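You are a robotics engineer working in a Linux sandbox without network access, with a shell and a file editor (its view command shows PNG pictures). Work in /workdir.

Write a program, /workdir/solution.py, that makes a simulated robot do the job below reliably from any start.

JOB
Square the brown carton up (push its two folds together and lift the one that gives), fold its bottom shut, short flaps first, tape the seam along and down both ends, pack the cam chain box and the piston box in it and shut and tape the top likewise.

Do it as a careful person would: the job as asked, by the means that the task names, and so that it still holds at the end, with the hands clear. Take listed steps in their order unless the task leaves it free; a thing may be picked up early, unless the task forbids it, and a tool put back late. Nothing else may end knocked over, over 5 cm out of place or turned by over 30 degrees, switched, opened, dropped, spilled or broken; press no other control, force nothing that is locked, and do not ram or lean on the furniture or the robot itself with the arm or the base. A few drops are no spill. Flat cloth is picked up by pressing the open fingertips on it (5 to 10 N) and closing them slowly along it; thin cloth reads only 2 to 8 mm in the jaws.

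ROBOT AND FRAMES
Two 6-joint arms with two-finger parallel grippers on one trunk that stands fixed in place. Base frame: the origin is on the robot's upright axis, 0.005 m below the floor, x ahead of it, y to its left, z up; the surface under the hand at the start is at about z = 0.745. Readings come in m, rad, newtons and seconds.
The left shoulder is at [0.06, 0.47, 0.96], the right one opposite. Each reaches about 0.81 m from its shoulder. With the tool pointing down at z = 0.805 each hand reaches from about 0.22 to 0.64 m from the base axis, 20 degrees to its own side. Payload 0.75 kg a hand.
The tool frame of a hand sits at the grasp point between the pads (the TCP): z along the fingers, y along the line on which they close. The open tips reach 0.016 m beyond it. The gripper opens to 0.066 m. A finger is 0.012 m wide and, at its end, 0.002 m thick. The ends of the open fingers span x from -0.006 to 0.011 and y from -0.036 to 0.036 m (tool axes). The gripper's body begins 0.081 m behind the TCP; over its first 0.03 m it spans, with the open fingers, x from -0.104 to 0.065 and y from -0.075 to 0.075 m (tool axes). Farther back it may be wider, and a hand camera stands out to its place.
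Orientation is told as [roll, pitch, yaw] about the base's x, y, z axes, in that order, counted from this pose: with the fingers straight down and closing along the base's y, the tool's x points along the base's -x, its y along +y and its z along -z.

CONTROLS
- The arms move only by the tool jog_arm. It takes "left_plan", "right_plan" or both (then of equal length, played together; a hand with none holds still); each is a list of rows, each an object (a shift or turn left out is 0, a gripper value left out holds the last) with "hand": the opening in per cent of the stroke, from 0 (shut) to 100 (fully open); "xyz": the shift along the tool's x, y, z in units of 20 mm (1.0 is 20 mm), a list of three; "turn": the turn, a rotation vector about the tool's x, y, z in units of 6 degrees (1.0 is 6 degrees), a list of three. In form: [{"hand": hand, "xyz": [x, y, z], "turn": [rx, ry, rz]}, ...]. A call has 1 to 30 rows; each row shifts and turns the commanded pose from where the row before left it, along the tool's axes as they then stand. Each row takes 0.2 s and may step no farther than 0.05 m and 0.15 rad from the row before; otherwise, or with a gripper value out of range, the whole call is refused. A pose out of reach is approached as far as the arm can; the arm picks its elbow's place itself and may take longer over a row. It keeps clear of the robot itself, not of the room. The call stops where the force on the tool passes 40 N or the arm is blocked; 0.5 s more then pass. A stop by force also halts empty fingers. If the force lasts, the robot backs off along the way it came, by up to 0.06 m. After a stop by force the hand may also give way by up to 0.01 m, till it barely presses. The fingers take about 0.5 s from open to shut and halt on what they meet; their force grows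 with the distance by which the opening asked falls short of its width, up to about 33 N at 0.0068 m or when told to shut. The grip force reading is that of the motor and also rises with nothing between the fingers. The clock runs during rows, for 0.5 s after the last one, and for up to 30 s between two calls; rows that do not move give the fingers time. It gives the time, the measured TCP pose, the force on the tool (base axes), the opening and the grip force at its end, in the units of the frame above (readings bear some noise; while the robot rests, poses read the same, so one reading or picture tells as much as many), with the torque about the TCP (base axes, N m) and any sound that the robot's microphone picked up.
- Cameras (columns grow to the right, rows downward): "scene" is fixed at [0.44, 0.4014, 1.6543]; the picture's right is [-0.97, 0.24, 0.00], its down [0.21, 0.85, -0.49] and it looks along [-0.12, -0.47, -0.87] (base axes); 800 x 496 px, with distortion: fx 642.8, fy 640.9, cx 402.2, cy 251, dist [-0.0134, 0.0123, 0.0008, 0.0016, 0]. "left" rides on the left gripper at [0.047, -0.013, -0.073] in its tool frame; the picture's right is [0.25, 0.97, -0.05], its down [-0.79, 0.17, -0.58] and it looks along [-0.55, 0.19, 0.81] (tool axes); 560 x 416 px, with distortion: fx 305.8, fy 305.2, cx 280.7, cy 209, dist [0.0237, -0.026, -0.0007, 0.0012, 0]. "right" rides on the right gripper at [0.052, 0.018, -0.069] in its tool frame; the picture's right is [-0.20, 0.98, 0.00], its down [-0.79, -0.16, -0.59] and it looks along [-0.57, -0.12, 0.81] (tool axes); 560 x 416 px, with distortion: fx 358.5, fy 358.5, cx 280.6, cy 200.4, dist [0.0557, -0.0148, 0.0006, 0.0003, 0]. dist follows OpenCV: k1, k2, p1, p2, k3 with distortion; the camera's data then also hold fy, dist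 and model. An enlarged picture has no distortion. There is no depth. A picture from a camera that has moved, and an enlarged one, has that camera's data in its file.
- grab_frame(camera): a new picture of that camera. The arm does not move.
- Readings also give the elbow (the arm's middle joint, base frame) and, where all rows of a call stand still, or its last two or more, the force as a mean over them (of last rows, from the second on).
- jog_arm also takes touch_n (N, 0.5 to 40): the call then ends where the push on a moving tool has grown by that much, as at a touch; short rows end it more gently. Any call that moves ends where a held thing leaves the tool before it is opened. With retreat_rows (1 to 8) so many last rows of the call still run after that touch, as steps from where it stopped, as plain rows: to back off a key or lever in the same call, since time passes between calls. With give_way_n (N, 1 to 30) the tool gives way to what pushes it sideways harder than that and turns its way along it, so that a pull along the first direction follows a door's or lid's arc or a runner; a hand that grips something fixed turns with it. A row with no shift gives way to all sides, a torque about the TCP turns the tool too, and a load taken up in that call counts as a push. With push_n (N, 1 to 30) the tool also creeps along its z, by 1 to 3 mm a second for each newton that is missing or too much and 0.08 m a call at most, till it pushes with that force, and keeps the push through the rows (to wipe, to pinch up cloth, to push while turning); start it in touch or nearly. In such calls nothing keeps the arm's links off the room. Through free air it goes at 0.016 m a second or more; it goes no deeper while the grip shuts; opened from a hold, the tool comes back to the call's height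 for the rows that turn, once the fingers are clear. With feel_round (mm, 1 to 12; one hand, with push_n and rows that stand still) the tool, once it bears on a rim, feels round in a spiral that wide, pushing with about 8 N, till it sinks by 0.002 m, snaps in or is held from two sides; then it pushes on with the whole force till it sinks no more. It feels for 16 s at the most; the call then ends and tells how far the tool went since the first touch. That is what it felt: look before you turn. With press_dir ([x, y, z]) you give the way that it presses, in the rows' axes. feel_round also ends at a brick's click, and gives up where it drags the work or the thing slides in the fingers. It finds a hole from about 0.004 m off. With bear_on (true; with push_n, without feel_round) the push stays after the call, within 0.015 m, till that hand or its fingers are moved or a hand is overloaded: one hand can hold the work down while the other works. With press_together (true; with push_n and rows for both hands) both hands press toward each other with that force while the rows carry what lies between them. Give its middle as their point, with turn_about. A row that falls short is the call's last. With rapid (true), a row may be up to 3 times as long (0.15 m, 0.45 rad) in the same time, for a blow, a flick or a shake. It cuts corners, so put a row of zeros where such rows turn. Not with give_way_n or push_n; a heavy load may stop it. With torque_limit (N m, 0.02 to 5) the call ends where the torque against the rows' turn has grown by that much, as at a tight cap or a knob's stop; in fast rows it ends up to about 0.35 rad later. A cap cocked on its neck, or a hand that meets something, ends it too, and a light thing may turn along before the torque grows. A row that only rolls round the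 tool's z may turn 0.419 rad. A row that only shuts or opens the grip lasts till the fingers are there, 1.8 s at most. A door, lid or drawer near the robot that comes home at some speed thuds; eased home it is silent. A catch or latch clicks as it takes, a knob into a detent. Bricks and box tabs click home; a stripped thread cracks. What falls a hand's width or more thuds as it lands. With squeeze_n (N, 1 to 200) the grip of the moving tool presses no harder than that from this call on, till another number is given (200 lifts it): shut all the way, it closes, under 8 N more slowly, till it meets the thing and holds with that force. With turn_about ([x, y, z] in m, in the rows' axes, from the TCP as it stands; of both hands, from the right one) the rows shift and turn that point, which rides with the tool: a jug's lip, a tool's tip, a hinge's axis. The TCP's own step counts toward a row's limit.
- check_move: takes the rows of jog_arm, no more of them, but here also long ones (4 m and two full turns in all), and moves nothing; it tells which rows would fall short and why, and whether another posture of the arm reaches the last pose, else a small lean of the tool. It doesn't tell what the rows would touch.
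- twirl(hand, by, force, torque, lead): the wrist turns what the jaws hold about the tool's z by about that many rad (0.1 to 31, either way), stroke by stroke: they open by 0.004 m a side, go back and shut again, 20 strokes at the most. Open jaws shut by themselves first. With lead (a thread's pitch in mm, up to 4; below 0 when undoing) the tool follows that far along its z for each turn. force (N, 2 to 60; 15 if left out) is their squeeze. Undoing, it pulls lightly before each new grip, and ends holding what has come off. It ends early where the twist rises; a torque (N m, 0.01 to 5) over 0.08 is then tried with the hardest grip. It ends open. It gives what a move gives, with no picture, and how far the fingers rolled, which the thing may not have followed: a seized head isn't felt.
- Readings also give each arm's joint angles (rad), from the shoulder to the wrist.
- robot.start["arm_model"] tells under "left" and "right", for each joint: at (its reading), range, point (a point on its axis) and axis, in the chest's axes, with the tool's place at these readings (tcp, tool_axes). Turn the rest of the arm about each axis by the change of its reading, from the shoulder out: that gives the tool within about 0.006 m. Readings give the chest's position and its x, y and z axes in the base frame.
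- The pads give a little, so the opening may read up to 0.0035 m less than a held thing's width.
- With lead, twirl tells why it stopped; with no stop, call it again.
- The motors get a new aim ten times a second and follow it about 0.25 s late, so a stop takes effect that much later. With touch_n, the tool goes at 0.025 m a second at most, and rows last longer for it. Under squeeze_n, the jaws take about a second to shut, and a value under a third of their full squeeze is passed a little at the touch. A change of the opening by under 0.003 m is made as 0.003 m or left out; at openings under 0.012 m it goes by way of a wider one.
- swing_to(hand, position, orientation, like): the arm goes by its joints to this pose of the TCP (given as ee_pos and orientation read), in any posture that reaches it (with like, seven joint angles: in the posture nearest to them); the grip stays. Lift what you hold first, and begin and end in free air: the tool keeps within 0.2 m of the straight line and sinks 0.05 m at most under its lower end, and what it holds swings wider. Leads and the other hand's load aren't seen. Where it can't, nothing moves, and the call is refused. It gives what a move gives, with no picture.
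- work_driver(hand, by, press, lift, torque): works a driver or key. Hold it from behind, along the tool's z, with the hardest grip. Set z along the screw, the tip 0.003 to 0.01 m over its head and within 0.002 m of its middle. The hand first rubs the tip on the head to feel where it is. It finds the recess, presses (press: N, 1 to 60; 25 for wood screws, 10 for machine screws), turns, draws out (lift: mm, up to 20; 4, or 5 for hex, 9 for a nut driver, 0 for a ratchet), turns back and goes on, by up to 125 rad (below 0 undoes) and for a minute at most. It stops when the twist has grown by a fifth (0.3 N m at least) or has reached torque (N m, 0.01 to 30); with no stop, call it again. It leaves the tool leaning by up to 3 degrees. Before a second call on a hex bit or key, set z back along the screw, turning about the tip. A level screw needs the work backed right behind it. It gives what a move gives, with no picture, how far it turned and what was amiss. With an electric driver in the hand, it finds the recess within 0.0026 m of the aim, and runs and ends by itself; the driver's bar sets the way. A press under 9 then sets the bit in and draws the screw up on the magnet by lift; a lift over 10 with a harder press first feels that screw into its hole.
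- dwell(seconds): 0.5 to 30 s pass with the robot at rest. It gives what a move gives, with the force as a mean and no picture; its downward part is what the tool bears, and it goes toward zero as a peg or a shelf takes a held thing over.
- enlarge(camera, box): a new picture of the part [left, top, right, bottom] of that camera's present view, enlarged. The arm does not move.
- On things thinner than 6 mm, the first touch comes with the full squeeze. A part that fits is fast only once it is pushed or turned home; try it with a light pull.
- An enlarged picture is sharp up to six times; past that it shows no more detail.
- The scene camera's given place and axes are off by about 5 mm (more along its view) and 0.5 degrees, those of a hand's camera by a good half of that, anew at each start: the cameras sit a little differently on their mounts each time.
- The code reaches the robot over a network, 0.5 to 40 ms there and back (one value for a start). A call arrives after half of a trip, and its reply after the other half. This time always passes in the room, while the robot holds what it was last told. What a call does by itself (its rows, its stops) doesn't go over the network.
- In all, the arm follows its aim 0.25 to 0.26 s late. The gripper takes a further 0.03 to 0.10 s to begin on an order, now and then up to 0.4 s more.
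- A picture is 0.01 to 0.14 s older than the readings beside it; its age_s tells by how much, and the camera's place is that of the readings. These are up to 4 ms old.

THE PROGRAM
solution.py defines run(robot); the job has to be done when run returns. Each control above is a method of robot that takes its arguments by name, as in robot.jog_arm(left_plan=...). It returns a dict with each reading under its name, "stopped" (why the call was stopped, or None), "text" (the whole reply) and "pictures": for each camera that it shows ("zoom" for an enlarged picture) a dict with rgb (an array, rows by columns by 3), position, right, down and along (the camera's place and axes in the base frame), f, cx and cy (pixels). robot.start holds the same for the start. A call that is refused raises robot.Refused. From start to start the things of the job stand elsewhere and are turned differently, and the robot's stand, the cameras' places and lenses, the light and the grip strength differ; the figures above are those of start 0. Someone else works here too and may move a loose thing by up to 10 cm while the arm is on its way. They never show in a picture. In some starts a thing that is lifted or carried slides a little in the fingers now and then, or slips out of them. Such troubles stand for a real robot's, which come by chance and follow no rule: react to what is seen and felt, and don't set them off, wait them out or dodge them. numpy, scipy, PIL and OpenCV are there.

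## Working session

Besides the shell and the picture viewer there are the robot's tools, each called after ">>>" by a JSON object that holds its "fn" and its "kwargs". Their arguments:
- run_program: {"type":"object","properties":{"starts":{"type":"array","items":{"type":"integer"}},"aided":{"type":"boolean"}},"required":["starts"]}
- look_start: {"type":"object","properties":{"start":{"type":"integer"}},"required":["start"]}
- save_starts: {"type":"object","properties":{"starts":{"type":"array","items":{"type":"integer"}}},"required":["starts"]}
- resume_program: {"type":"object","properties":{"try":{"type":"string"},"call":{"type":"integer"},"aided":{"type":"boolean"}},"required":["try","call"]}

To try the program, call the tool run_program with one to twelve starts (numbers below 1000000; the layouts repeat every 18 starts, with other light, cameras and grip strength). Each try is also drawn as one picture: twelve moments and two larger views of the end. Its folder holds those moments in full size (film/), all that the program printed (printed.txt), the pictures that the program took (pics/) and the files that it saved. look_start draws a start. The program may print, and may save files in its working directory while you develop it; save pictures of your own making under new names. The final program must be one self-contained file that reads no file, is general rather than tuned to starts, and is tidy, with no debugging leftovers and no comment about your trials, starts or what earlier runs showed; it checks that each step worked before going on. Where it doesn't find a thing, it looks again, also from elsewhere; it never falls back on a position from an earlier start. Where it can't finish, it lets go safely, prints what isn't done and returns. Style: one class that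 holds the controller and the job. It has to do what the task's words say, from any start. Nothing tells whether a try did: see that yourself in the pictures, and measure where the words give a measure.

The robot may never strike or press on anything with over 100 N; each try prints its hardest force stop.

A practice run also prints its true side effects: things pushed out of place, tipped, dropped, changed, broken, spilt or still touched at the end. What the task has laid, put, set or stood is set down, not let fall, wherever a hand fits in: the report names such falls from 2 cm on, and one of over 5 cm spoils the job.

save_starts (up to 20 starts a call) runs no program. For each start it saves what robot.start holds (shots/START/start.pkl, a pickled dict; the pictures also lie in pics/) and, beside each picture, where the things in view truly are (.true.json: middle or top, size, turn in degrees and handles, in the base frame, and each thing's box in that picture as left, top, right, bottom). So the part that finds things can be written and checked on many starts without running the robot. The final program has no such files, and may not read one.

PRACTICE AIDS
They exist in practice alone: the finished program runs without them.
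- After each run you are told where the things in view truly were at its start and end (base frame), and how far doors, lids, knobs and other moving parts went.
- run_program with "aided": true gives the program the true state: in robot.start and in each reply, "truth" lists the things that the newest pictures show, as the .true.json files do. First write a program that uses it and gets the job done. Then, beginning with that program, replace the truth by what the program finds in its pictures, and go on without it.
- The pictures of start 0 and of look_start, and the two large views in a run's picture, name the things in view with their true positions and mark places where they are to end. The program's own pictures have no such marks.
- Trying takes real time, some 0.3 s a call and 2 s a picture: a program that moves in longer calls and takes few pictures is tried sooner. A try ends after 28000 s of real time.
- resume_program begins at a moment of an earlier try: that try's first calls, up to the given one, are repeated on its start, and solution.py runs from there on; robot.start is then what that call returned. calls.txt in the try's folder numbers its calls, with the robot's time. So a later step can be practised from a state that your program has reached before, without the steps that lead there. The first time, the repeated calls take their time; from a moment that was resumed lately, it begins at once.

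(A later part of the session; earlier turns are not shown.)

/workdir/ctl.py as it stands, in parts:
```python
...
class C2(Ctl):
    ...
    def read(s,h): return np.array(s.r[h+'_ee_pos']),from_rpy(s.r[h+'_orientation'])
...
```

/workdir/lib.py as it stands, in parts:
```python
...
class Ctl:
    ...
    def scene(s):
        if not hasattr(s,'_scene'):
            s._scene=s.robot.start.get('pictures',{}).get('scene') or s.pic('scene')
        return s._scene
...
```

```bash
cd /workdir && sed -n 251,460p parts/30_job.py
```

```text
    def on_lid(self, along, across, height, rotation):
        return tip_at(self.middle + along * self.u + across * self.v + (HALF_HEIGHT + height) * Z, rotation)

    def fold_short_flaps(self):
        """Folds both at once, so that the pushes cancel, and far past level, since card springs back."""

        def push(hand, angle, radius=0.05):
            inward = SIDE[hand] * self.u
            rotation = frame(toward(inward, -Z, np.interp(angle, (0, 150), (60, 78))), -self.u)
            return self.on_flap(inward, 0.047 * Z - 0.1215 * inward, angle, radius, rotation)

        ways = {hand: [push(hand, -30, 0.06)] + [push(hand, angle) for angle in np.linspace(0, 150, 12)] for hand in HANDS}
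        for hand in HANDS:
            self.travel(hand, ways[hand], grip=100)
        self.confirm("carton", HANDS)
        self.move(ways, step=0.007)
        self.dwell(25)
        self.move({hand: way[-2:5:-1] + [shifted(way[6], 0.07 * Z), shifted(way[6], 0.1 * Z + 0.06 * level(SHOULDER[hand] - self.middle))]
                   for hand, way in ways.items()}, step=0.01)
        before = self.posture, self.corner, self.folds.copy()
        self.folds[0, 1::2] = 88
        self.find("carton", others=[before])

    def fold_long_flaps(self):
        """Folds both at once and leaves the left hand holding them down, a finger on each."""
        u, v = self.u, self.v
        rotation = {"left": frame(0.45 * u - 0.5 * v - 0.75 * Z, -Z), "right": frame(toward(v, -Z, 38), -Z)}
        along = {"left": -0.01, "right": 0.005}
        ways = {hand: [self.on_flap(-SIDE[hand] * v, 0.05 * Z + SIDE[hand] * 0.087 * v + along[hand] * u, angle, 0.06, rotation[hand])
                       for angle in (-35, *np.linspace(-10, 91, 8))] for hand in HANDS}
        self.travel("left", ways["left"], grip=0)
        self.travel("right", ways["right"], grip=100)
        self.confirm("carton", HANDS)
        self.move(ways, step=0.007)
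        self.dwell(25)
        astride = frame(toward(-Z, toward(u, -v, 25), 45), -Z)
        self.move_to("left", *ways["left"][-2:3:-1], step=0.01)
        self.move_to("left", self.on_lid(-0.085, 0.04, 0.09, astride))
        self.move_to("left", self.on_lid(-0.085, 0.015, 0.075, astride), grip=100, step=0.005)
        self.move_to("left", self.on_lid(-0.085, 0, 0.03, astride), self.on_lid(-0.085, 0, -0.018, astride), step=0.006)
        self.move_by("right", 0.05 * Z - 0.03 * v + 0.02 * u)
        self.folds[0] = 90
        self.place_carton(self.middle, u)
        views = self.look("right", self.middle + 0.2 * u - 0.16 * v + 0.3 * Z, self.middle) + [self.snap("left"), self.snap("scene")]
        if not self.note("carton", views) or self.folds[0, ::2].min() < 80:
            raise RuntimeError("the long flaps are not down")

    # ------------------------------------------------------------------------------ tape
    def gun_rotation(self, ahead, lean):
        """The hand's rotation with the gun nose down, its handle leaning so many degrees ahead."""
        return frame(np.cross(Z, ahead), toward(-Z, -ahead, lean)) @ self.gun_in_hand[1].T

    def take_gun(self):
        """Takes the gun by its handle and stands it up on its nose; lifted level it would turn in the jaws."""
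        self.find("gun", hands=("right",))
        middle, axes, _ = self.blocks["gun"]
        tcp = middle + axes @ GUN_GRIP
        aside = unit(level(tcp - SHOULDER["right"])) * (8 * DEG + self.offset["right"][3])  # spares the forearm's stop
        grasp = tcp, rot(aside) @ axes @ GUN_IN_TOOL
        inside = (rot(Y * (aside @ axes[:, 1])) @ GUN_IN_TOOL).T
        self.gun_in_hand = -inside @ GUN_GRIP, inside
        toe = inside @ (GUN_TOE - GUN_GRIP)
        pivot = level(tcp + grasp[1] @ toe) + (self.table + 0.002) * Z
        upright = pivot, self.gun_rotation(rot(Z * 130 * DEG) @ unit(level(pivot - SHOULDER["right"])), 35)
        way = [grasp] + [(pivot - rotation @ toe, rotation) for _, rotation in between(grasp, upright, 10)]
        self.travel("right", [shifted(grasp, 0.08 * Z), *way], grip=80, wrist=-1)
        self.confirm("gun", ["right"])
        self.move_to("right", grasp)
        self.grip("right", 0)
        if abs(self.opening("right") - 2 * HANDLE_HALF[1]) > 0.005:
            self.grip("right", 100)
            raise RuntimeError("the fingers missed the gun's handle")
        self.carried["right"] = "gun", self.blocks.pop("gun"), way
        self.move_to("right", *way[1:])
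        self.load["right"] = 0.26, inside @ (0.02 * X - GUN_GRIP)
        cover = [(ROLL, 0.06), (ROLLER, 0.03), (vec(0.09, -0.03, 0), 0.035), (GUN_GRIP - 0.05 * X, 0.025), (GUN_GRIP - 0.09 * X, 0.025)]
        self.held["right"] = np.array([[*inside @ (place - GUN_GRIP), radius] for place, radius in cover])
        self.move_by("right", 0.08 * Z)

    def put_gun_back(self):
        way = self.carried["right"][2][::-1]
        self.travel("right", [shifted(way[0], 0.08 * Z), *way], wrist=-1)
        self.move_to("right", way[0], step=0.01)
        self.load["right"] = 0, np.zeros(3)
        self.move_to("right", *way[1:])
        self.release("right")
        self.move_by("right", 0.08 * Z)

    def rolling(self, along, down, facing, lean, force=0, gap=0):
        """The pose with the gun's roller pressing with this force on the carton's outline along the seam.

        The point lies so far along u from the middle and down from the lid. The surface there faces so many
        degrees from up toward -u, the way that the gun goes.
        """
        normal = toward(Z, -self.u, facing)
        roller = self.middle + along * self.u + (HALF_HEIGHT - down) * Z + (ROLLER_RADIUS + gap) * normal
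        rotation = self.gun_rotation(-self.u, lean)
        if facing > 0:  # the arm is at its longest here, and must not stretch more if the gun has swerved in the jaws
            rotation = rotation @ rot(-Y * 0.6 * max(self.gun_in_hand[1][2, 0], 0))
        if facing == 90 and lean > 50:  # low down, the gun is banked to lift the gripper clear of the deck
            rotation = rot(-self.u * np.interp(self.middle[2], (0.783, 0.82), (11, 0)) * DEG) @ rotation
        point = self.gun_in_hand[0] + self.gun_in_hand[1] @ ROLLER
        return pressing(self.base["right"], (roller - rotation @ point, rotation), -force * normal, point)

    def stick(self, along, down, facing, lean, force):
        """Dabs the roller on, ever harder, till the tape is heard to stick. Gives the force that it took.

        On the ends the dab slants downward, since friction then helps the grip.
        """
        sunk, slant = (0.005, 0.006) if facing else (0, 0)
        for push in np.arange(force, 8, 0.5):
            self.sounds = ""
            self.move_to("right", self.rolling(along, down - sunk - slant, facing, lean, gap=0.006),
                         self.rolling(along, down - sunk, facing, lean, push), step=0.004, turn=0.03)
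            self.find_grip()
            position, rotation = self.pose("right")
            roller = position + rotation @ (self.gun_in_hand[0] + self.gun_in_hand[1] @ ROLLER)
            if facing:
                self.move_to("right", self.rolling(along, down - sunk, facing, lean, gap=0.008), step=0.006)
                sunk += 0.6 * (self.middle[2] + HALF_HEIGHT - roller[2] - down)
            if "rip" in self.sounds:
                return push
        raise RuntimeError("the tape does not stick")

    def roll_on(self, *places):
        """Rolls the tape on along the lid; it is heard with every 2 cm."""
        for along in places:
            self.sounds = ""
            self.move_to("right", self.rolling(along, 0, 0, 8, 5), step=0.004)
            if "rip" not in self.sounds:
                self.stick(along, 0, 0, 8, 5.5)

    def tape_seam(self):
        """Runs the tape up the far end, along the seam and down the near end, and cuts it there."""
        u, v, end, rolling = self.u, self.v, HALF_LENGTH, self.rolling
        # On the ends the gun lies as flat as the room allows: the grip can then press it hardest.
        far, near = np.interp(self.bench_x, BENCH_X, (-40, -56)), np.interp(self.middle[2], (0.783, 0.83), (64, 73))
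        self.travel("right", [rolling(end, 0, -60, -30, gap=0.04), rolling(end, 0.04, -90, far, gap=0.012), rolling(0, 0, 0, 0),
                              rolling(-end, 0.04, 90, near, gap=0.012)], wrist=-1)
        self.find_grip()
        self.move_to("right", rolling(end, 0.025, -90, far, gap=0.015), step=0.012)
        self.stick(end, 0.015, -90, far, self.stick(end, 0.043, -90, far, 3))
        self.move_to("right", rolling(end, 0, -55, -28, gap=0.012), rolling(end, 0, -20, 0, gap=0.014), step=0.008)
        self.find_grip()
        self.stick(end - 0.012, 0, 0, 8, 5)
        self.roll_on(0.078, 0.044, 0.012)
        beside = frame(0.55 * u - 0.55 * v - 0.63 * Z, -Z)
        self.move_by("left", 0.05 * Z)
        self.move_to("left", shifted(self.aim("left"), 0.11 * v - 0.02 * u), self.on_lid(-0.04, 0.12, 0.035, beside), grip=0)
        self.roll_on(-0.022, -0.055)
        self.move_to("left", self.on_lid(0.04, 0.066, 0.025, beside))
        self.move_to("left", self.on_lid(0.04, 0.066, -0.018, beside), step=0.006)
        self.roll_on(-0.085, 0.009 - end)
        self.move_to("right", rolling(0.01 - end, 0, 0, 10, gap=0.006), rolling(-end, 0, 30, 35, gap=0.014),
                     rolling(-end, 0, 60, near - 4, gap=0.014), step=0.008)
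        self.find_grip()
        self.stick(-end, 0.043, 90, near, self.stick(-end, 0.015, 90, near, 3))
        self.move_to("right", rolling(-end, 0.03, 90, 42, gap=0.008), step=0.008, turn=0.05)
        for lean in range(39, 23, -3):
            self.find_grip()
            self.move_to("right", rolling(-end, 0.038, 90, lean, 3), step=0.004, turn=0.03)
            if "snap" in self.sounds:
                break
        self.move_to("right", rolling(-end, 0.035, 90, lean, gap=0.025), rolling(-end, 0, 70, 30, gap=0.06), step=0.008)
        self.move_by("left", 0.05 * Z)

    def shut_and_tape(self):
        self.fold_long_flaps()
        self.take_gun()
        self.tape_seam()
        self.put_gun_back()
        self.find("carton", others=[(self.posture, self.corner, np.array([(55, 88, 55, 88), self.folds[1]]))])
        if self.folds[0, ::2].min() < 78:
            raise RuntimeError("the tape does not hold the flaps")
        self.taped.add(self.posture)

    # ------------------------------------------------------------------------------ the job
    def stages(self):
        """The job's stages in their order: what each is, whether it is done, and what does it."""
        def to_place(what, place, slack):
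            return what, lambda: self.is_at(*place(), slack), lambda: self.shift_carton(*place())

        def turning(what, posture):
            return what, lambda: self.posture == posture, lambda: self.quarter_turn(posture)

        def parking(name):
            return f"setting the {name} aside", lambda: self.is_aside(self.blocks[name]), lambda: self.park_box(name)

        def packing(name, lean):
            return f"packing the {name}", lambda: name in self.packed, lambda: self.pack(name, lean)

        def shutting(side):
            yield f"folding the {side}'s short flaps", lambda: self.folds[0, 1::2].min() > 80, self.fold_short_flaps
            yield to_place(f"placing the carton to shut its {side}", self.work_place, 0.012)
            yield f"shutting and taping the {side}", lambda: side + " up" in self.taped, self.shut_and_tape

        return [("finding the things", lambda: self.bench_x is not None, self.survey),
                parking("piston box"), parking("cam chain box"),
                ("placing the flat carton", lambda: self.is_at(self.open_place(), -90 * DEG, 0.02), self.drag_flat),
                ("squaring the carton up", lambda: self.corner > 70, self.square_up),
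                turning("standing it bottom up", "bottom up"), *shutting("bottom"),
                to_place("placing it to turn it", self.turn_place, 0.025),
                turning("laying it on its side", "lying"), turning("standing it top up", "top up"),
                to_place("placing it to pack it", self.work_place, 0.009),
                packing("cam chain box", 20), packing("piston box", -16), *shutting("top")]
```

```bash
cd /workdir && cat dev.py dry.py vw.py ed.py last.py solution.py build.sh
```

```text
"""Dev subclass: truth, logs, resume."""
import sys,os,glob,pickle,traceback,copy,time
from final import *
import final
np.set_printoptions(precision=4,suppress=True,linewidth=200)
A=vec; D=DEG
OFF={14:{'left':A(5.8,0,-3.2,-5.1,-4.7,-14.7),'right':A(17.4,.1,-4.9,-52.5,-4.4,-25.4)},
     5:{'left':A(17.7,-5.8,-.6,-39.5,7.2,-33.8),'right':A(10.6,-4.4,-5.6,-32.6,14.3,-3.1)},
     12:{'left':A(-10,19,-4,27.3,8.8,-34.9),'right':A(16.4,15.4,-.3,-60.1,14.5,-13.2)}}
fm=lambda v,n=0:'('+' '.join(f'{x:.{n}f}' for x in v)+')'
def loadall(f):
    f=open(f,'rb'); o=[]
    while True:
        try: o.append(pickle.load(f))
        except EOFError: return o
def true_carton(TT):
    L,Rr=TT['brown carton left wall'],TT['brown carton right wall']; l,r=A(*L['centre']),A(*Rr['centre'])
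    return (l+r)/2,unit(r-l),-unit(A(*L['axis'])),min(L['time'],Rr['time'])
class Dev(CartonPacker):
    def __init__(s,robot):
        sys.stdout=open('log.txt','w',buffering=1); s.DRY='dry' in os.getcwd(); s.start=int(os.getcwd().split('start')[-1]); s.TT={}; s.n=0; s.low={}
        if robot.start['time_s']==0:
            super().__init__(robot); s.take_reply(dict(robot.start,text='')); s.fresh=True
        else:
            for d in sorted(glob.glob(f'/workdir/runs/*start{s.start}/marks.pkl'))[::-1]:
                m=[t for t in loadall(d) if abs(robot.start['time_s']-t['reply']['time_s'])<1.5 and max(abs(A(*robot.start[h+'_ee_pos'])-t['reply'][h+'_ee_pos']).max() for h in HANDS)<.006]
                if m: dry=s.DRY; super().__init__(robot); s.__dict__.update(m[-1]); s.DRY=dry; s.fresh=False; s.n=0; print('from',d.split('/')[-2]); break
            else: raise KeyError('no state')
        if s.DRY: robot.c=s
    def take_reply(s,r):
        super().take_reply(r); s.note(r); s.snd+=''.join(l for l in r['text'].splitlines() if 'heard' in l)
        if s.DRY: s.sounds+='rip'
    def note(s,r):
        for t in r.get('truth',[]): s.TT[t['name']]=dict(t,time=s.reply['time_s'])
    def T(s,name):
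        for n,t in s.TT.items():
            if n.endswith(name): return t
    def mark(s,tag):
        s.dwell(.5); low=' '.join(f'{k}:{v*1e3:.0f}' for k,v in s.low.items() if v<.012); s.low={}
        pickle.dump({k:({a:b for a,b in v.items() if a!='pictures'} if k=='reply' else v) for k,v in s.__dict__.items() if k!='robot'},open('marks.pkl','ab'))
        print('MARK',tag,f"@{s.reply['time_s']}@",s.state(),low and 'LOW '+low)
    def state(s):
        if s.DRY or 'brown carton right wall' not in s.TT or 'brown carton left wall' not in s.TT: return ''
        now=s.reply['time_s']-.01; g=lambda n:(lambda t:f"{t['now']:.0f}"+'?'*(t['time']<now) if t else '-')(s.TT.get('brown carton '+n))
        m,u,t,tm=true_carton(s.TT)
        return f"w{g('left wall')} "+' '.join(k[0]+'['+' '.join(g(f'{n} {k} flap') for n in ('left','right','front','back'))+']' for k in ('bottom','top'))+f" {fm(m*1e3)}{heading(u)/D:.0f} t{fm(t,2)}"+'?'*(tm<now)
    def change(s):
        import re
        a=re.findall(r'w\S+|.\[.*?\]|t?\(.*?\)\S*',s.state().replace('?','').replace('-0 ','0 ').replace('-0]','0]').replace('-0.00','0.00')); o=[x for x in a if x not in getattr(s,'was',[])]; s.was=a; return ' '.join(o)
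    def show(s,tag='',hands=HANDS):
        snd=s.snd.replace('heard:','').replace(' ','').replace('rip','r').replace(',',''); s.snd=''
        if not s.DRY: print(' ',tag,' '.join(h[0]+fm(s.lag(h)@np.c_[s.u,s.v,Z]*1e3)+f'{s.force(h):.0f}N' for h in hands),s.change(),snd)
    prev={}; verbose=inmove=False; snd=''
    def play(s,paths,grip=None):
        for st in zip(*paths.values()):
            q=dict(s.goal,**dict(zip(paths,st)))
            for h in paths if s.DRY else ():
                dq=q[h]-s.prev.get(h,q[h]); s.prev[h]=q[h]; (tcp,R),pts,ax=chain(s.base[h],q[h]); G=weight_torque(s.base[h],q[h])+jacobian(s.base[h],q[h]).T@A(0,0,-9.81*s.load[h][0],0,0,0)
                tau=np.clip(dq/.001,-1,1)*(A(.4,1.3,1.25,.1,.3,.1)+.19*abs(G))*(1-.22*np.sign(dq*G)); k=f'{h[0]}.F'+'tm'[s.inmove]
                if dq[2]<0 or q[h][2]>1.3: s.low[k]=min(s.low.get(k,9),(40-norm(np.linalg.solve(np.hstack([np.cross(ax,pts[3]-pts),ax])[:3,:3],tau[:3])))/1e3)
                if s.inmove: s.low[h[0]+'.q5']=min(s.low.get(h[0]+'.q5',9),abs(q[h][4])/D/1e3)
                for k,g in zip([*s.blocks,'arm','fore','column'],s.clearances(h,q[h],s.arm_balls(OTHER[h],q[OTHER[h]]))):
                    if k not in ('carton','clutter'): k=h[0]+'.'+k.split()[0]; s.low[k]=min(s.low.get(k,9),g)
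        super().play(paths,grip)
    def move(s,ways,**kw):
        s.inmove=True; super().move(ways,**kw); s.inmove=False
        if s.verbose and not(isinstance(s,Fine) and list(ways)==['right'] and s.load['right'][0]):
            f=[f for f in traceback.extract_stack() if not f.name.startswith('move')][-1]; f.name[:4] in ('pick','park') or s.show(f'{f.lineno}',tuple(ways))
    def press_down(s,*a,**k):
        if not s.DRY: super().press_down(*a,**k)
    def travel(s,h,way,**kw):
        if s.DRY and not s.entries(h,way):
            for p in way[::1+len(way)//12]: sys.stderr.write(f"{fm(p[0]*1e3)} {norm(p[0]-.2*p[1][:,2]-SHOULDER[h]):.3f} {' '.join(fm(q[3:]/D) for q in inverse(s.base[h],p))}\n")
        def chk(t):
            if s.DRY and 'carton' in s.blocks: k=h[0]+'.carton'+t; s.low[k]=min(s.low.get(k,9),block_distance(s.arm_balls(h,s.goal[h]),s.blocks['carton']).min())
        chk('0'); super().travel(h,way,**kw); chk('1')
    def pic(s,cam,name,at=None,size=None):
        r=s.robot.grab_frame(camera=cam); c=r['pictures'][cam]; s.note(r)
        if at is not None:
            import lib
            u=lib.project(c,at); w=min(size*c['f']/((at-c['position'])@c['along'])/2,399); hh=w*.62; u=np.clip(u,[w,hh],[800-w,496-hh])
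            c=s.robot.enlarge(camera=cam,box=[int(u[0]-w),int(u[1]-hh),int(u[0]+w),int(u[1]+hh)])['pictures']['zoom']
        cv2.imwrite(f'v{s.n:02d}_{name}.png',c['rgb'][...,::-1]); s.n+=1
    def picc(s,n): s.pic('scene',n,s.middle,.5)
    done=()
    def steps(s,*names):
        names=[n if isinstance(n,tuple) else (n,) for n in names]
        if s.done: names=names[[i for i,n in enumerate(names) if n[0]==s.done[-1]][s.done.count(s.done[-1])-1]+1:]
        for n,*a in names:
            try: getattr(s,n)(*a)
            except RuntimeError as e:
                if s.DRY: raise
                print('FAIL',n,e,[f.lineno for f in traceback.extract_tb(e.__traceback__)][1:]); s.show(); s.pic('scene','fail'); s.pic('left','l'); s.pic('right','r'); return False
            if not n.startswith(('find','pic')): s.done+=(n,); s.mark(n)
        return True
class Aided(Dev):
    def block(s,t): return A(*t['centre']),rot(Z*t['yaw']*D),A(*t['size'])/2
    tag=''
    def snap(s,cam):
        g=s.robot.grab_frame
        class Spy:
            def grab_frame(_,**k): r=g(**k); s.note(r); return r
        rb=s.robot; s.robot=Spy()
        try: v=super().snap(cam)
        finally: s.robot=rb
        if not s.DRY:
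            st={k:copy.deepcopy(x) for k,x in s.__dict__.items() if k not in('robot','reply','views')}; st['reply']={a:b for a,b in s.reply.items() if a not in('pictures','truth')}
            pickle.dump((dict(vars(v),rgb=cv2.imencode('.png',v.rgb)[1],filled=cv2.imencode('.png',v.filled)[1],clear=cv2.imencode('.png',v.clear)[1]),st,[f.name for f in traceback.extract_stack()][-8:]),open('views.pkl','ab'))
        return v
    def calibrate(s,V):
        if s.DRY: print('LOW',len(V)); return np.zeros((0,3))
        t=time.time(); P=super().calibrate(V); print('cal',len(P),*[fm(s.offset[h]*1e3,1) for h in HANDS],f'{time.time()-t:.0f}s'); return P
    def survey(s,x=.38):
        super().survey()
        s.table=(s.T('piston box') or s.T('brown carton'))['foot_top_z'][0]; s.bench_x=x
        s.blocks['table']=A(.6,0,s.table-.05),np.eye(3),A(.5,1.2,.05)
        for n in (*BOXES,'gun','leaflet'):
            if s.T(n): s.blocks[n]=s.block(s.T(n))
        t=s.T('brown carton'); s.place_carton(A(*t['centre'][:2],s.table),rot(Z*t['yaw']*D)@X,'flat')
    def find_carton(s,posture=None):
        posture=posture or s.posture; s.place_carton(s.middle,s.u,posture)
        if s.DRY: return
        m,u,t,_=true_carton(s.TT)
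        if posture=='flat': u=np.cross(t,Z); m=level(A(*s.T('left wall')['centre'])+.035*u)+s.table*Z
        s.place_carton(m,unit(level(u)),posture)
    def find_box(s,n):
        if not s.DRY: s.blocks[n]=s.block(s.T(n))
    def find_gun(s): s.find_box('gun')
    def true_grasp(s):
        G=s.T('gun'); p,R=s.pose('right'); g=(A(*G['centre'])-p)@R; d=g-(A(*G['handles'][0])-p)@R; z=unit(np.cross(d,-Y)); x=rot(z*-np.arctan2(.0175,.094))@unit(d)
        return g,np.column_stack([x,np.cross(z,x),z])
    def find_grip(s):
        if s.DRY: return
        r=s.robot.grab_frame(camera='right'); s.note(r); s.gun_in_hand=s.true_grasp()
        pickle.dump(('grip',r['pictures']['right'],s.read_pose('right'),s.opening('right'),s.gun_in_hand),open('grips.pkl','ab'))
    def gun_state(s):
        G=s.T('gun'); p,R=s.pose('right'); c=A(*G['centre']); d=c-A(*G['handles'][0]); m,u,t,_=true_carton(s.TT); u=unit(level(u)); v=np.cross(Z,u)
        z=unit(np.cross(d,-R[:,1])); x=rot(z*-np.arctan2(.0175,.094))@unit(d); Rg=np.c_[x,np.cross(z,x),z]; r=c+Rg@ROLLER-m; dd=(c-A(*G['handles'][0]))@R
        return f"{fm(A(r@u,r@v,r[2]-HALF_HEIGHT)*1e3)} b{np.arctan2(x@u,-x[2])/D:.0f} d{np.arctan2(-dd[1],np.hypot(dd[0],dd[2]))/D-10.5:.1f} x{((c-p)@R)[0]*1e3:.0f} s{np.arctan2(dd[2],dd[0])/D:.0f} T{A(*s.reply['right_ft_torque'])@R[:,2]:.2f} o{s.opening('right')*1e3:.1f}"
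    def to_work(s): s.shift_carton(*s.work_place())
    def to_turn(s): s.shift_carton(*s.turn_place())
    def picn(s,n):
        s.travel('left',[s.on_lid(-.165,.0,-.02,frame(toward(s.u,-Z,60),-Z))],grip=100); s.pic('left',n)
        if not s.DRY: pickle.dump((s.robot.grab_frame(camera='left'),s.joints('left'),s.read_pose('left'),s.TT),open(n+'.pkl','wb'))
FC='find_carton'
SHUT=[FC,'fold_long_flaps',FC,'find_gun','take_gun','tape_seam','put_gun_back']
S_OPEN=['drag_flat',(FC,'flat'),'open_folds','set_creases']
S_BOT=[(FC,'lying'),('quarter_turn','bottom up'),FC,'fold_short_flaps',FC,'to_work',*SHUT,('picc','taped'),('picn','near')]
S_FLIP=[FC,'to_turn',FC,('quarter_turn','lying'),('picc','lying'),FC,('quarter_turn','top up'),FC,'to_work']
S_TOP=[FC,('pack','cam chain box',20),('pack','piston box',-16),('picc','packed'),FC,'fold_short_flaps',*SHUT,('picc','end'),('picn','near2')]
class Fine(Aided):
    """splits the moves of the stroke"""
    chunk=30; pics=999; k=0
    def play(s,paths,grip=None):
        if s.DRY or not s.inmove or list(paths)!=['right'] or not any(f.name=='tape_seam' for f in traceback.extract_stack()): return super().play(paths,grip)
        P=paths['right']
        for i in range(0,len(P),s.chunk):
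            super().play({'right':P[i:i+s.chunk]},grip); s.k+=1
            print('  ',s.k,s.gun_state(),end=''); s.show('',('right',))
            if s.k%s.pics==0: s.pic('scene',f'k{s.k}',s.middle+.07*Z,.5)
"""python3 dry.py RUN CALL | START : kinematic dry run of solution.py (reach, path and clearance only)."""
import sys,os,runpy,shutil
sys.path.insert(0,'/workdir'); os.system('/workdir/build.sh')
from dev import *
if len(sys.argv)>2:
    d=glob.glob(f'/workdir/runs/{sys.argv[1]}*')[0]; n=int(d.split('start')[-1])
    t=[float(l.split()[1]) for l in open(d+'/calls.txt') if l.split()[0]==sys.argv[2]][0]
    st=[x['reply'] for x in loadall(d+'/marks.pkl') if abs(x['reply']['time_s']-t)<.06][-1]
else: n=int(sys.argv[1]); st=None
S=pickle.load(open(f'/workdir/shots/{n%18}/start.pkl','rb'))
if st is None:
    from tab import truth
    st=dict(S,truth=list(truth(n%18).values()))
class Robot:
    Refused=KeyError; start=dict(st,pictures=S['pictures']); t=st['time_s']; op={h:st[h+'_opening'] for h in HANDS}
    def __getattr__(s,name):
        def f(**kw):
            r=dict(st); s.t+=1; r['time_s']=s.t; r['stopped']=None; r['text']=''; c=s.c; r['pictures']=dict(S['pictures'])
            for h in HANDS:
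                q=c.goal[h]-c.offset[h]; p,R=forward(DRAWN_BASE[h],q); r[h+'_ee_pos']=p.tolist(); r[h+'_orientation']=Rotation.from_matrix(R@TOOL_DOWN).as_euler('xyz').tolist()
                r[h+'_joint angles']=np.insert(q*JOINT_SIGN[h],2,0).tolist()
                for row in kw.get(h+'_plan',[]): s.op[h]=row.get('hand',s.op[h]/.00066)*.00066
                r[h+'_opening']=s.op[h]
            r['pictures']['zoom']=r['pictures'].get(kw.get('camera'))
            return r
        return f
w=f'/tmp/dry_start{n}'; shutil.rmtree(w,ignore_errors=True); os.makedirs(w); os.chdir(w); out=sys.stdout
try: runpy.run_path('/workdir/solution.py')['run'](Robot()); os.system("grep LOW log.txt | sed 's/@.*LOW//;s/MARK//' | tr '\n' ';'"); print('dry ok',file=out)
except Exception: print(''.join(l for l in traceback.format_exc().splitlines(True)[3:] if not l.startswith('    ')),file=out); os.system('tail -1 log.txt'); sys.exit(1)
"""recorded views: load(run) -> list of (view, state, stack); ctl(state) -> controller"""
import os; os.system('/workdir/build.sh')
from dev import *
from mont import mont
def load(run):
    o=[]
    for v,st,stack in loadall(glob.glob(f'/workdir/runs/{run}*/views.pkl')[0] if '_' not in run else f'/workdir/runs/{run}/views.pkl'):
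        v=SimpleNamespace(**v)
        for k in ('rgb','filled','clear'): setattr(v,k,cv2.imdecode(getattr(v,k),-1))
        v.st,v.stack,v.edges,v.near=st,stack,None,.33; o.append(v)
    return o
def ctl(st,cls=CartonPacker):
    c=cls.__new__(cls); c.base=dict(DRAWN_BASE); c.__dict__.update(copy.deepcopy(st)); return c
def marks(run): return loadall(f'/workdir/runs/{run}/marks.pkl')
def TT(st,name): return next((t for n,t in st['TT'].items() if n.endswith(name)),None)
def tblock(t): return A(*t['centre']),rot(Z*t['yaw']*D),A(*t['size'])/2
def bgr(v,mask=True):
    im=v.rgb[...,::-1].copy()
    if mask: cv2.drawContours(im,cv2.findContours(v.clear,cv2.RETR_LIST,1)[0],-1,(255,0,255),1)
    return im
def dots(im,v,P,col=(0,255,0),k=1,o=0):
    for p in ((project(v,P)[0]-o+.5)*k-.5).round().astype(int):
        if 0<=p[0]<im.shape[1] and 0<=p[1]<im.shape[0]: im[p[1],p[0]]=col
    return im
def ortho(v,o,a,b,w,h,res):
    xs,ys=np.meshgrid(np.arange(-w,w,res),np.arange(-h,h,res)); px=project(v,o+xs[...,None]*a+ys[...,None]*b)[0].astype('f4')
    im=cv2.remap(v.rgb[...,::-1],px[...,0],px[...,1],cv2.INTER_CUBIC)
    for t in np.arange(-.3,.3,.01):
        n=round(t*100); L=10 if n%5==0 else 4
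        cv2.line(im,(round((t+w)/res),0),(round((t+w)/res),L),(0,255,0)); cv2.line(im,(0,round((t+h)/res)),(L,round((t+h)/res)),(0,255,0))
        if n%5==0: cv2.putText(im,str(n),(round((t+w)/res),22),0,.35,(0,255,0)); cv2.putText(im,str(n),(12,round((t+h)/res)),0,.35,(0,255,0))
    return im
def surveyed(run):
    V=[v for v in load(run) if 'survey' in v.stack]; st=marks(run)[0]; c=ctl(st)
    for v in V: c.locate(v)
    return V,st,c
def draw(v,shape=None,edges=True):
    im=bgr(v,False)
    if edges: im[edge_distances(v).min(0)==0]=(255,255,0)
    if shape is not None:
        sh,way,w,sl=sighted(v,shape); e=project(v,shape[0][sh])[0]; near,cl=support(v,e.mean(1),way,2.2*sl)
        for (a,b),n,c in zip(e,near,cl):
            if c: cv2.line(im,(a*16).astype(int),(b*16).astype(int),(0,255,0) if n>0 else (0,0,255),1,8,4)
    return im
"""from ed import rep: exact, unique replacement in parts/*.py or dev.py"""
import glob,re
def rep(a,b,files=None):
    F=[f for f in files or glob.glob('/workdir/parts/*.py')+['/workdir/dev.py'] if a in open(f).read()]
    assert len(F)==1 and open(F[0]).read().count(a)==1,(F,a[:60])
    s=open(F[0]).read(); open(F[0],'w').write(s.replace(a,b))
def redef(name,text):
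    """replace the def of that name (function or method) in parts by text"""
    for f in glob.glob('/workdir/parts/*.py'):
        s=open(f).read(); m=re.search(r'^( *)def '+name+r'\(.*\n(?:\n*\1 .*\n)*',s,re.M)
        if m: open(f,'w').write(s[:m.start()]+(text.strip('\n')+'\n' if text else '')+s[m.end()+(0 if text else 1 if m[1] else 2):]); return
    raise KeyError(name)
"""last.py [run] [cols] [width]: logs of the last run(s), marks turned into call numbers, and a montage of the saved pictures"""
import sys,glob,re,os
from mont import mont
a=sys.argv[1:]; R=sorted(glob.glob('/workdir/runs/*'))
key=a.pop(0) if a and len(a[0])>=3 else os.path.basename(R[-1])[:3]
F=[]
for d in [r for r in R if os.path.basename(r)==key] or [r for r in R if os.path.basename(r).startswith(key)]:
    C=[(float(l.split()[1]),l.split()[0]) for l in open(d+'/calls.txt') if 'dwell' in l]
    print('==',os.path.basename(d))
    print(re.sub(r'@([\d.]+)@',lambda m:'#'+min(C,key=lambda c:abs(c[0]-float(m[1])))[1],open(d+'/log.txt').read()).replace('MARK ','').replace('-0.00','0').replace('0.00','0').replace('1.00','1'),end='')
    F+=sorted(glob.glob(d+'/v*.png'))
if F: mont('/workdir/view/a.png',int(a[0]) if a else 3,int(a[1]) if a[1:] else 500,F)
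import sys; sys.path.insert(0,'/workdir')
from dev import *
def run(robot):
    c=Aided(robot); c.steps('survey')
#!/bin/bash
cd /workdir; cat parts/*.py > final.py
```

```bash
cd /workdir && ls runs | tail -8 && ls runs/073*/ runs/073*/pics | head -60 && f=$(ls runs/073*/pics/*zoom*.json | head -1); python3 -c "
import json,sys,glob
print(open('$f').read()[:900]); print(open(glob.glob('/workdir/shots/12/pics/*scene.json')[0]).read()[:900])" | tr -d ' \n'; cat tab.py mont.py; df -h /workdir | tail -1; du -sh runs
```

```text
069_start14
070_start14
071_start14
072_start12
073_start14
074_start12
074_start14
074_start5
runs/073_start14/:
calls.txt
film
film.png
grips.pkl
log.txt
marks.pkl
near2.pkl
pics
printed.txt
solution.py
v00_end.png
v01_near2.png

runs/073_start14/pics:
331_right.json
331_right.png
334_right.json
334_right.png
337_right.json
337_right.png
340_right.json
340_right.png
343_right.json
343_right.png
346_right.json
346_right.png
348_right.json
348_right.png
363_right.json
363_right.png
365_right.json
365_right.png
368_right.json
368_right.png
371_right.json
371_right.png
374_right.json
374_right.png
377_right.json
377_right.png
380_right.json
380_right.png
384_right.json
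384_right.png
396_scene.json
396_scene.png
397_zoom.json
397_zoom.png
401_left.json
401_left.png
402_left.json
402_left.png
{"position":[0.1552,-0.6484,1.5718],"right":[0.9147,-0.404,0.0],"down":[-0.3223,-0.7297,-0.603],"along":[0.2436,0.5516,-0.7977],"f":1581.0,"cx":440.7,"cy":302.5,"age_s":0.141}{"position":[0.3934,0.6564,1.4547],"right":[-1.0,-0.0072,0.0],"down":[-0.0049,0.6802,-0.733],"along":[0.0053,-0.733,-0.6802],"f":637.9,"cx":376.8,"cy":242.0,"fy":640.0,"dist":[-0.0568,0.0125,-0.0013,-0.0018,0],"model":"radial","age_s":0.091}import json,pickle,sys
def truth(i):
    T={}
    for c in ('scene','left','right'):
        for t in json.load(open(f'/workdir/shots/{i}/pics/000_{c}.true.json'))['things']: T[t['name']]=t
    return T
if __name__=='__main__':
  for i in map(int,sys.argv[1:]):
    T=truth(i)
    s=pickle.load(open(f'shots/{i}/start.pkl','rb'))
    def f(n):
        for k,t in T.items():
            if k.endswith(n): return f"{k[:6]} {t.get('centre',t.get('top'))} {t['yaw']}".replace(', ',',')
    print(i,i%18,f('inside'),f('tape gun'),f('chain box'),f('piston box'),s['pictures']['scene']['position'].round(2))
#!/usr/bin/env python3
"""mont.py out cols width files..."""
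import sys, cv2, numpy as np, os
def mont(out, cols, w, files):
    ims=[]
    for f in files:
        im=cv2.imread(f) if isinstance(f,str) else f
        im=cv2.resize(im,(w,int(im.shape[0]*w/im.shape[1])),interpolation=cv2.INTER_AREA)
        if isinstance(f,str): cv2.putText(im,os.path.basename(f)[:-4],(4,14),0,0.45,(0,255,0),1)
        ims.append(im)
    rows=[]
    for i in range(0,len(ims),cols):
        r=ims[i:i+cols]; h=max(x.shape[0] for x in r)
        r=[np.pad(x,((0,h-x.shape[0]),(0,0),(0,0))) for x in r]+[np.zeros((h,w,3),np.uint8)]*(cols-len(r))
        rows.append(np.hstack(r))
    cv2.imwrite(out,np.vstack(rows))
if __name__=='__main__': mont(sys.argv[1],int(sys.argv[2]),int(sys.argv[3]),sys.argv[4:])
/dev/vda        252G  2.9G   79G   4% /
1.2G	runs
```

```bash
cd /workdir && cat runs/073_start14/pics/396_scene.json | tr -d ' \n'; echo; grep enlarge runs/073_start14/calls.txt | cut -c1-200 | tail -1; python3 -c "
import cv2; print(cv2.imread('runs/073_start14/pics/397_zoom.png').shape)"; cat t_survey.py
```

```text
{"position":[0.1552,-0.6484,1.5718],"right":[0.9147,-0.404,0.0],"down":[-0.3223,-0.7297,-0.603],"along":[0.2436,0.5516,-0.7977],"f":558.7,"cx":395.2,"cy":248.2,"fy":558.1,"dist":[-0.0265,0.0163,-0.0011,0.0013,0],"model":"radial","age_s":0.111}
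336 925.7 s enlarge
(499, 800, 3)
from vw import *
ims=[]
for run in sys.argv[1:]:
    V=[v for v in load(run) if 'survey' in v.stack][:19]; st=V[-1].st; c=ctl(V[-1].st); t=time.time()
    for v in V: c.mask_arms(v)
    P=c.calibrate(V); top=[v for v in V if v.axes[2,2]<-.8 or v.camera=='scene']; c.blocks={'deck':DECK}; c.corner=2; c.folds=np.zeros((2,4))
    c.table=.74; c.place_carton(A(.42,-.22,0),-Y,'flat'); o=[]
    def T(n,f): global t; o.append(f'{n} {f:.2f} {time.time()-t:.0f}s'); t=time.time()
    T('cal',len(P)); T('carton',c.spot_carton(top,True)); c.level_table(V); T('leaf',c.spot_leaflet(V[::2],P)); T('gun',c.spot_gun(top,True))
    for n in BOXES: T(n[:3],c.spot_box(n,top,True))
    m,u,_,_=true_carton(st['TT']); g=c.middle-m; print(run,len(top),*o,'| gauge',fm(g*1e3),f'{(heading(c.u)-heading(u))/D:.1f}',end=' ')
    for n in ('gun',*BOXES):
        if n in c.blocks: b=tblock(TT(st,n)); e=c.blocks[n]; print(n[:3],fm((e[0]-b[0]-g)*1e3),f'{wrap(2*(heading(e[1][:,0])-heading(b[1][:,0])))/2/D:.1f}',fm((e[2]-b[2])*2e3),end=' ')
    print()
    for v in top[:4]:
        S=[placed(gun_shape() if n=='gun' else box_shape(b[2]),b) for n,b in c.blocks.items() if n not in('carton','deck')]+[c.carton_model(c.carton_values())]
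        im=draw(v,(np.vstack([s[0] for s in S]),sum((s[1] for s in S),[])),False); cv2.drawContours(im,cv2.findContours(v.clear,cv2.RETR_LIST,1)[0],-1,(255,0,255),1); ims.append(im)
mont('view/a.png',4,480,ims)
```

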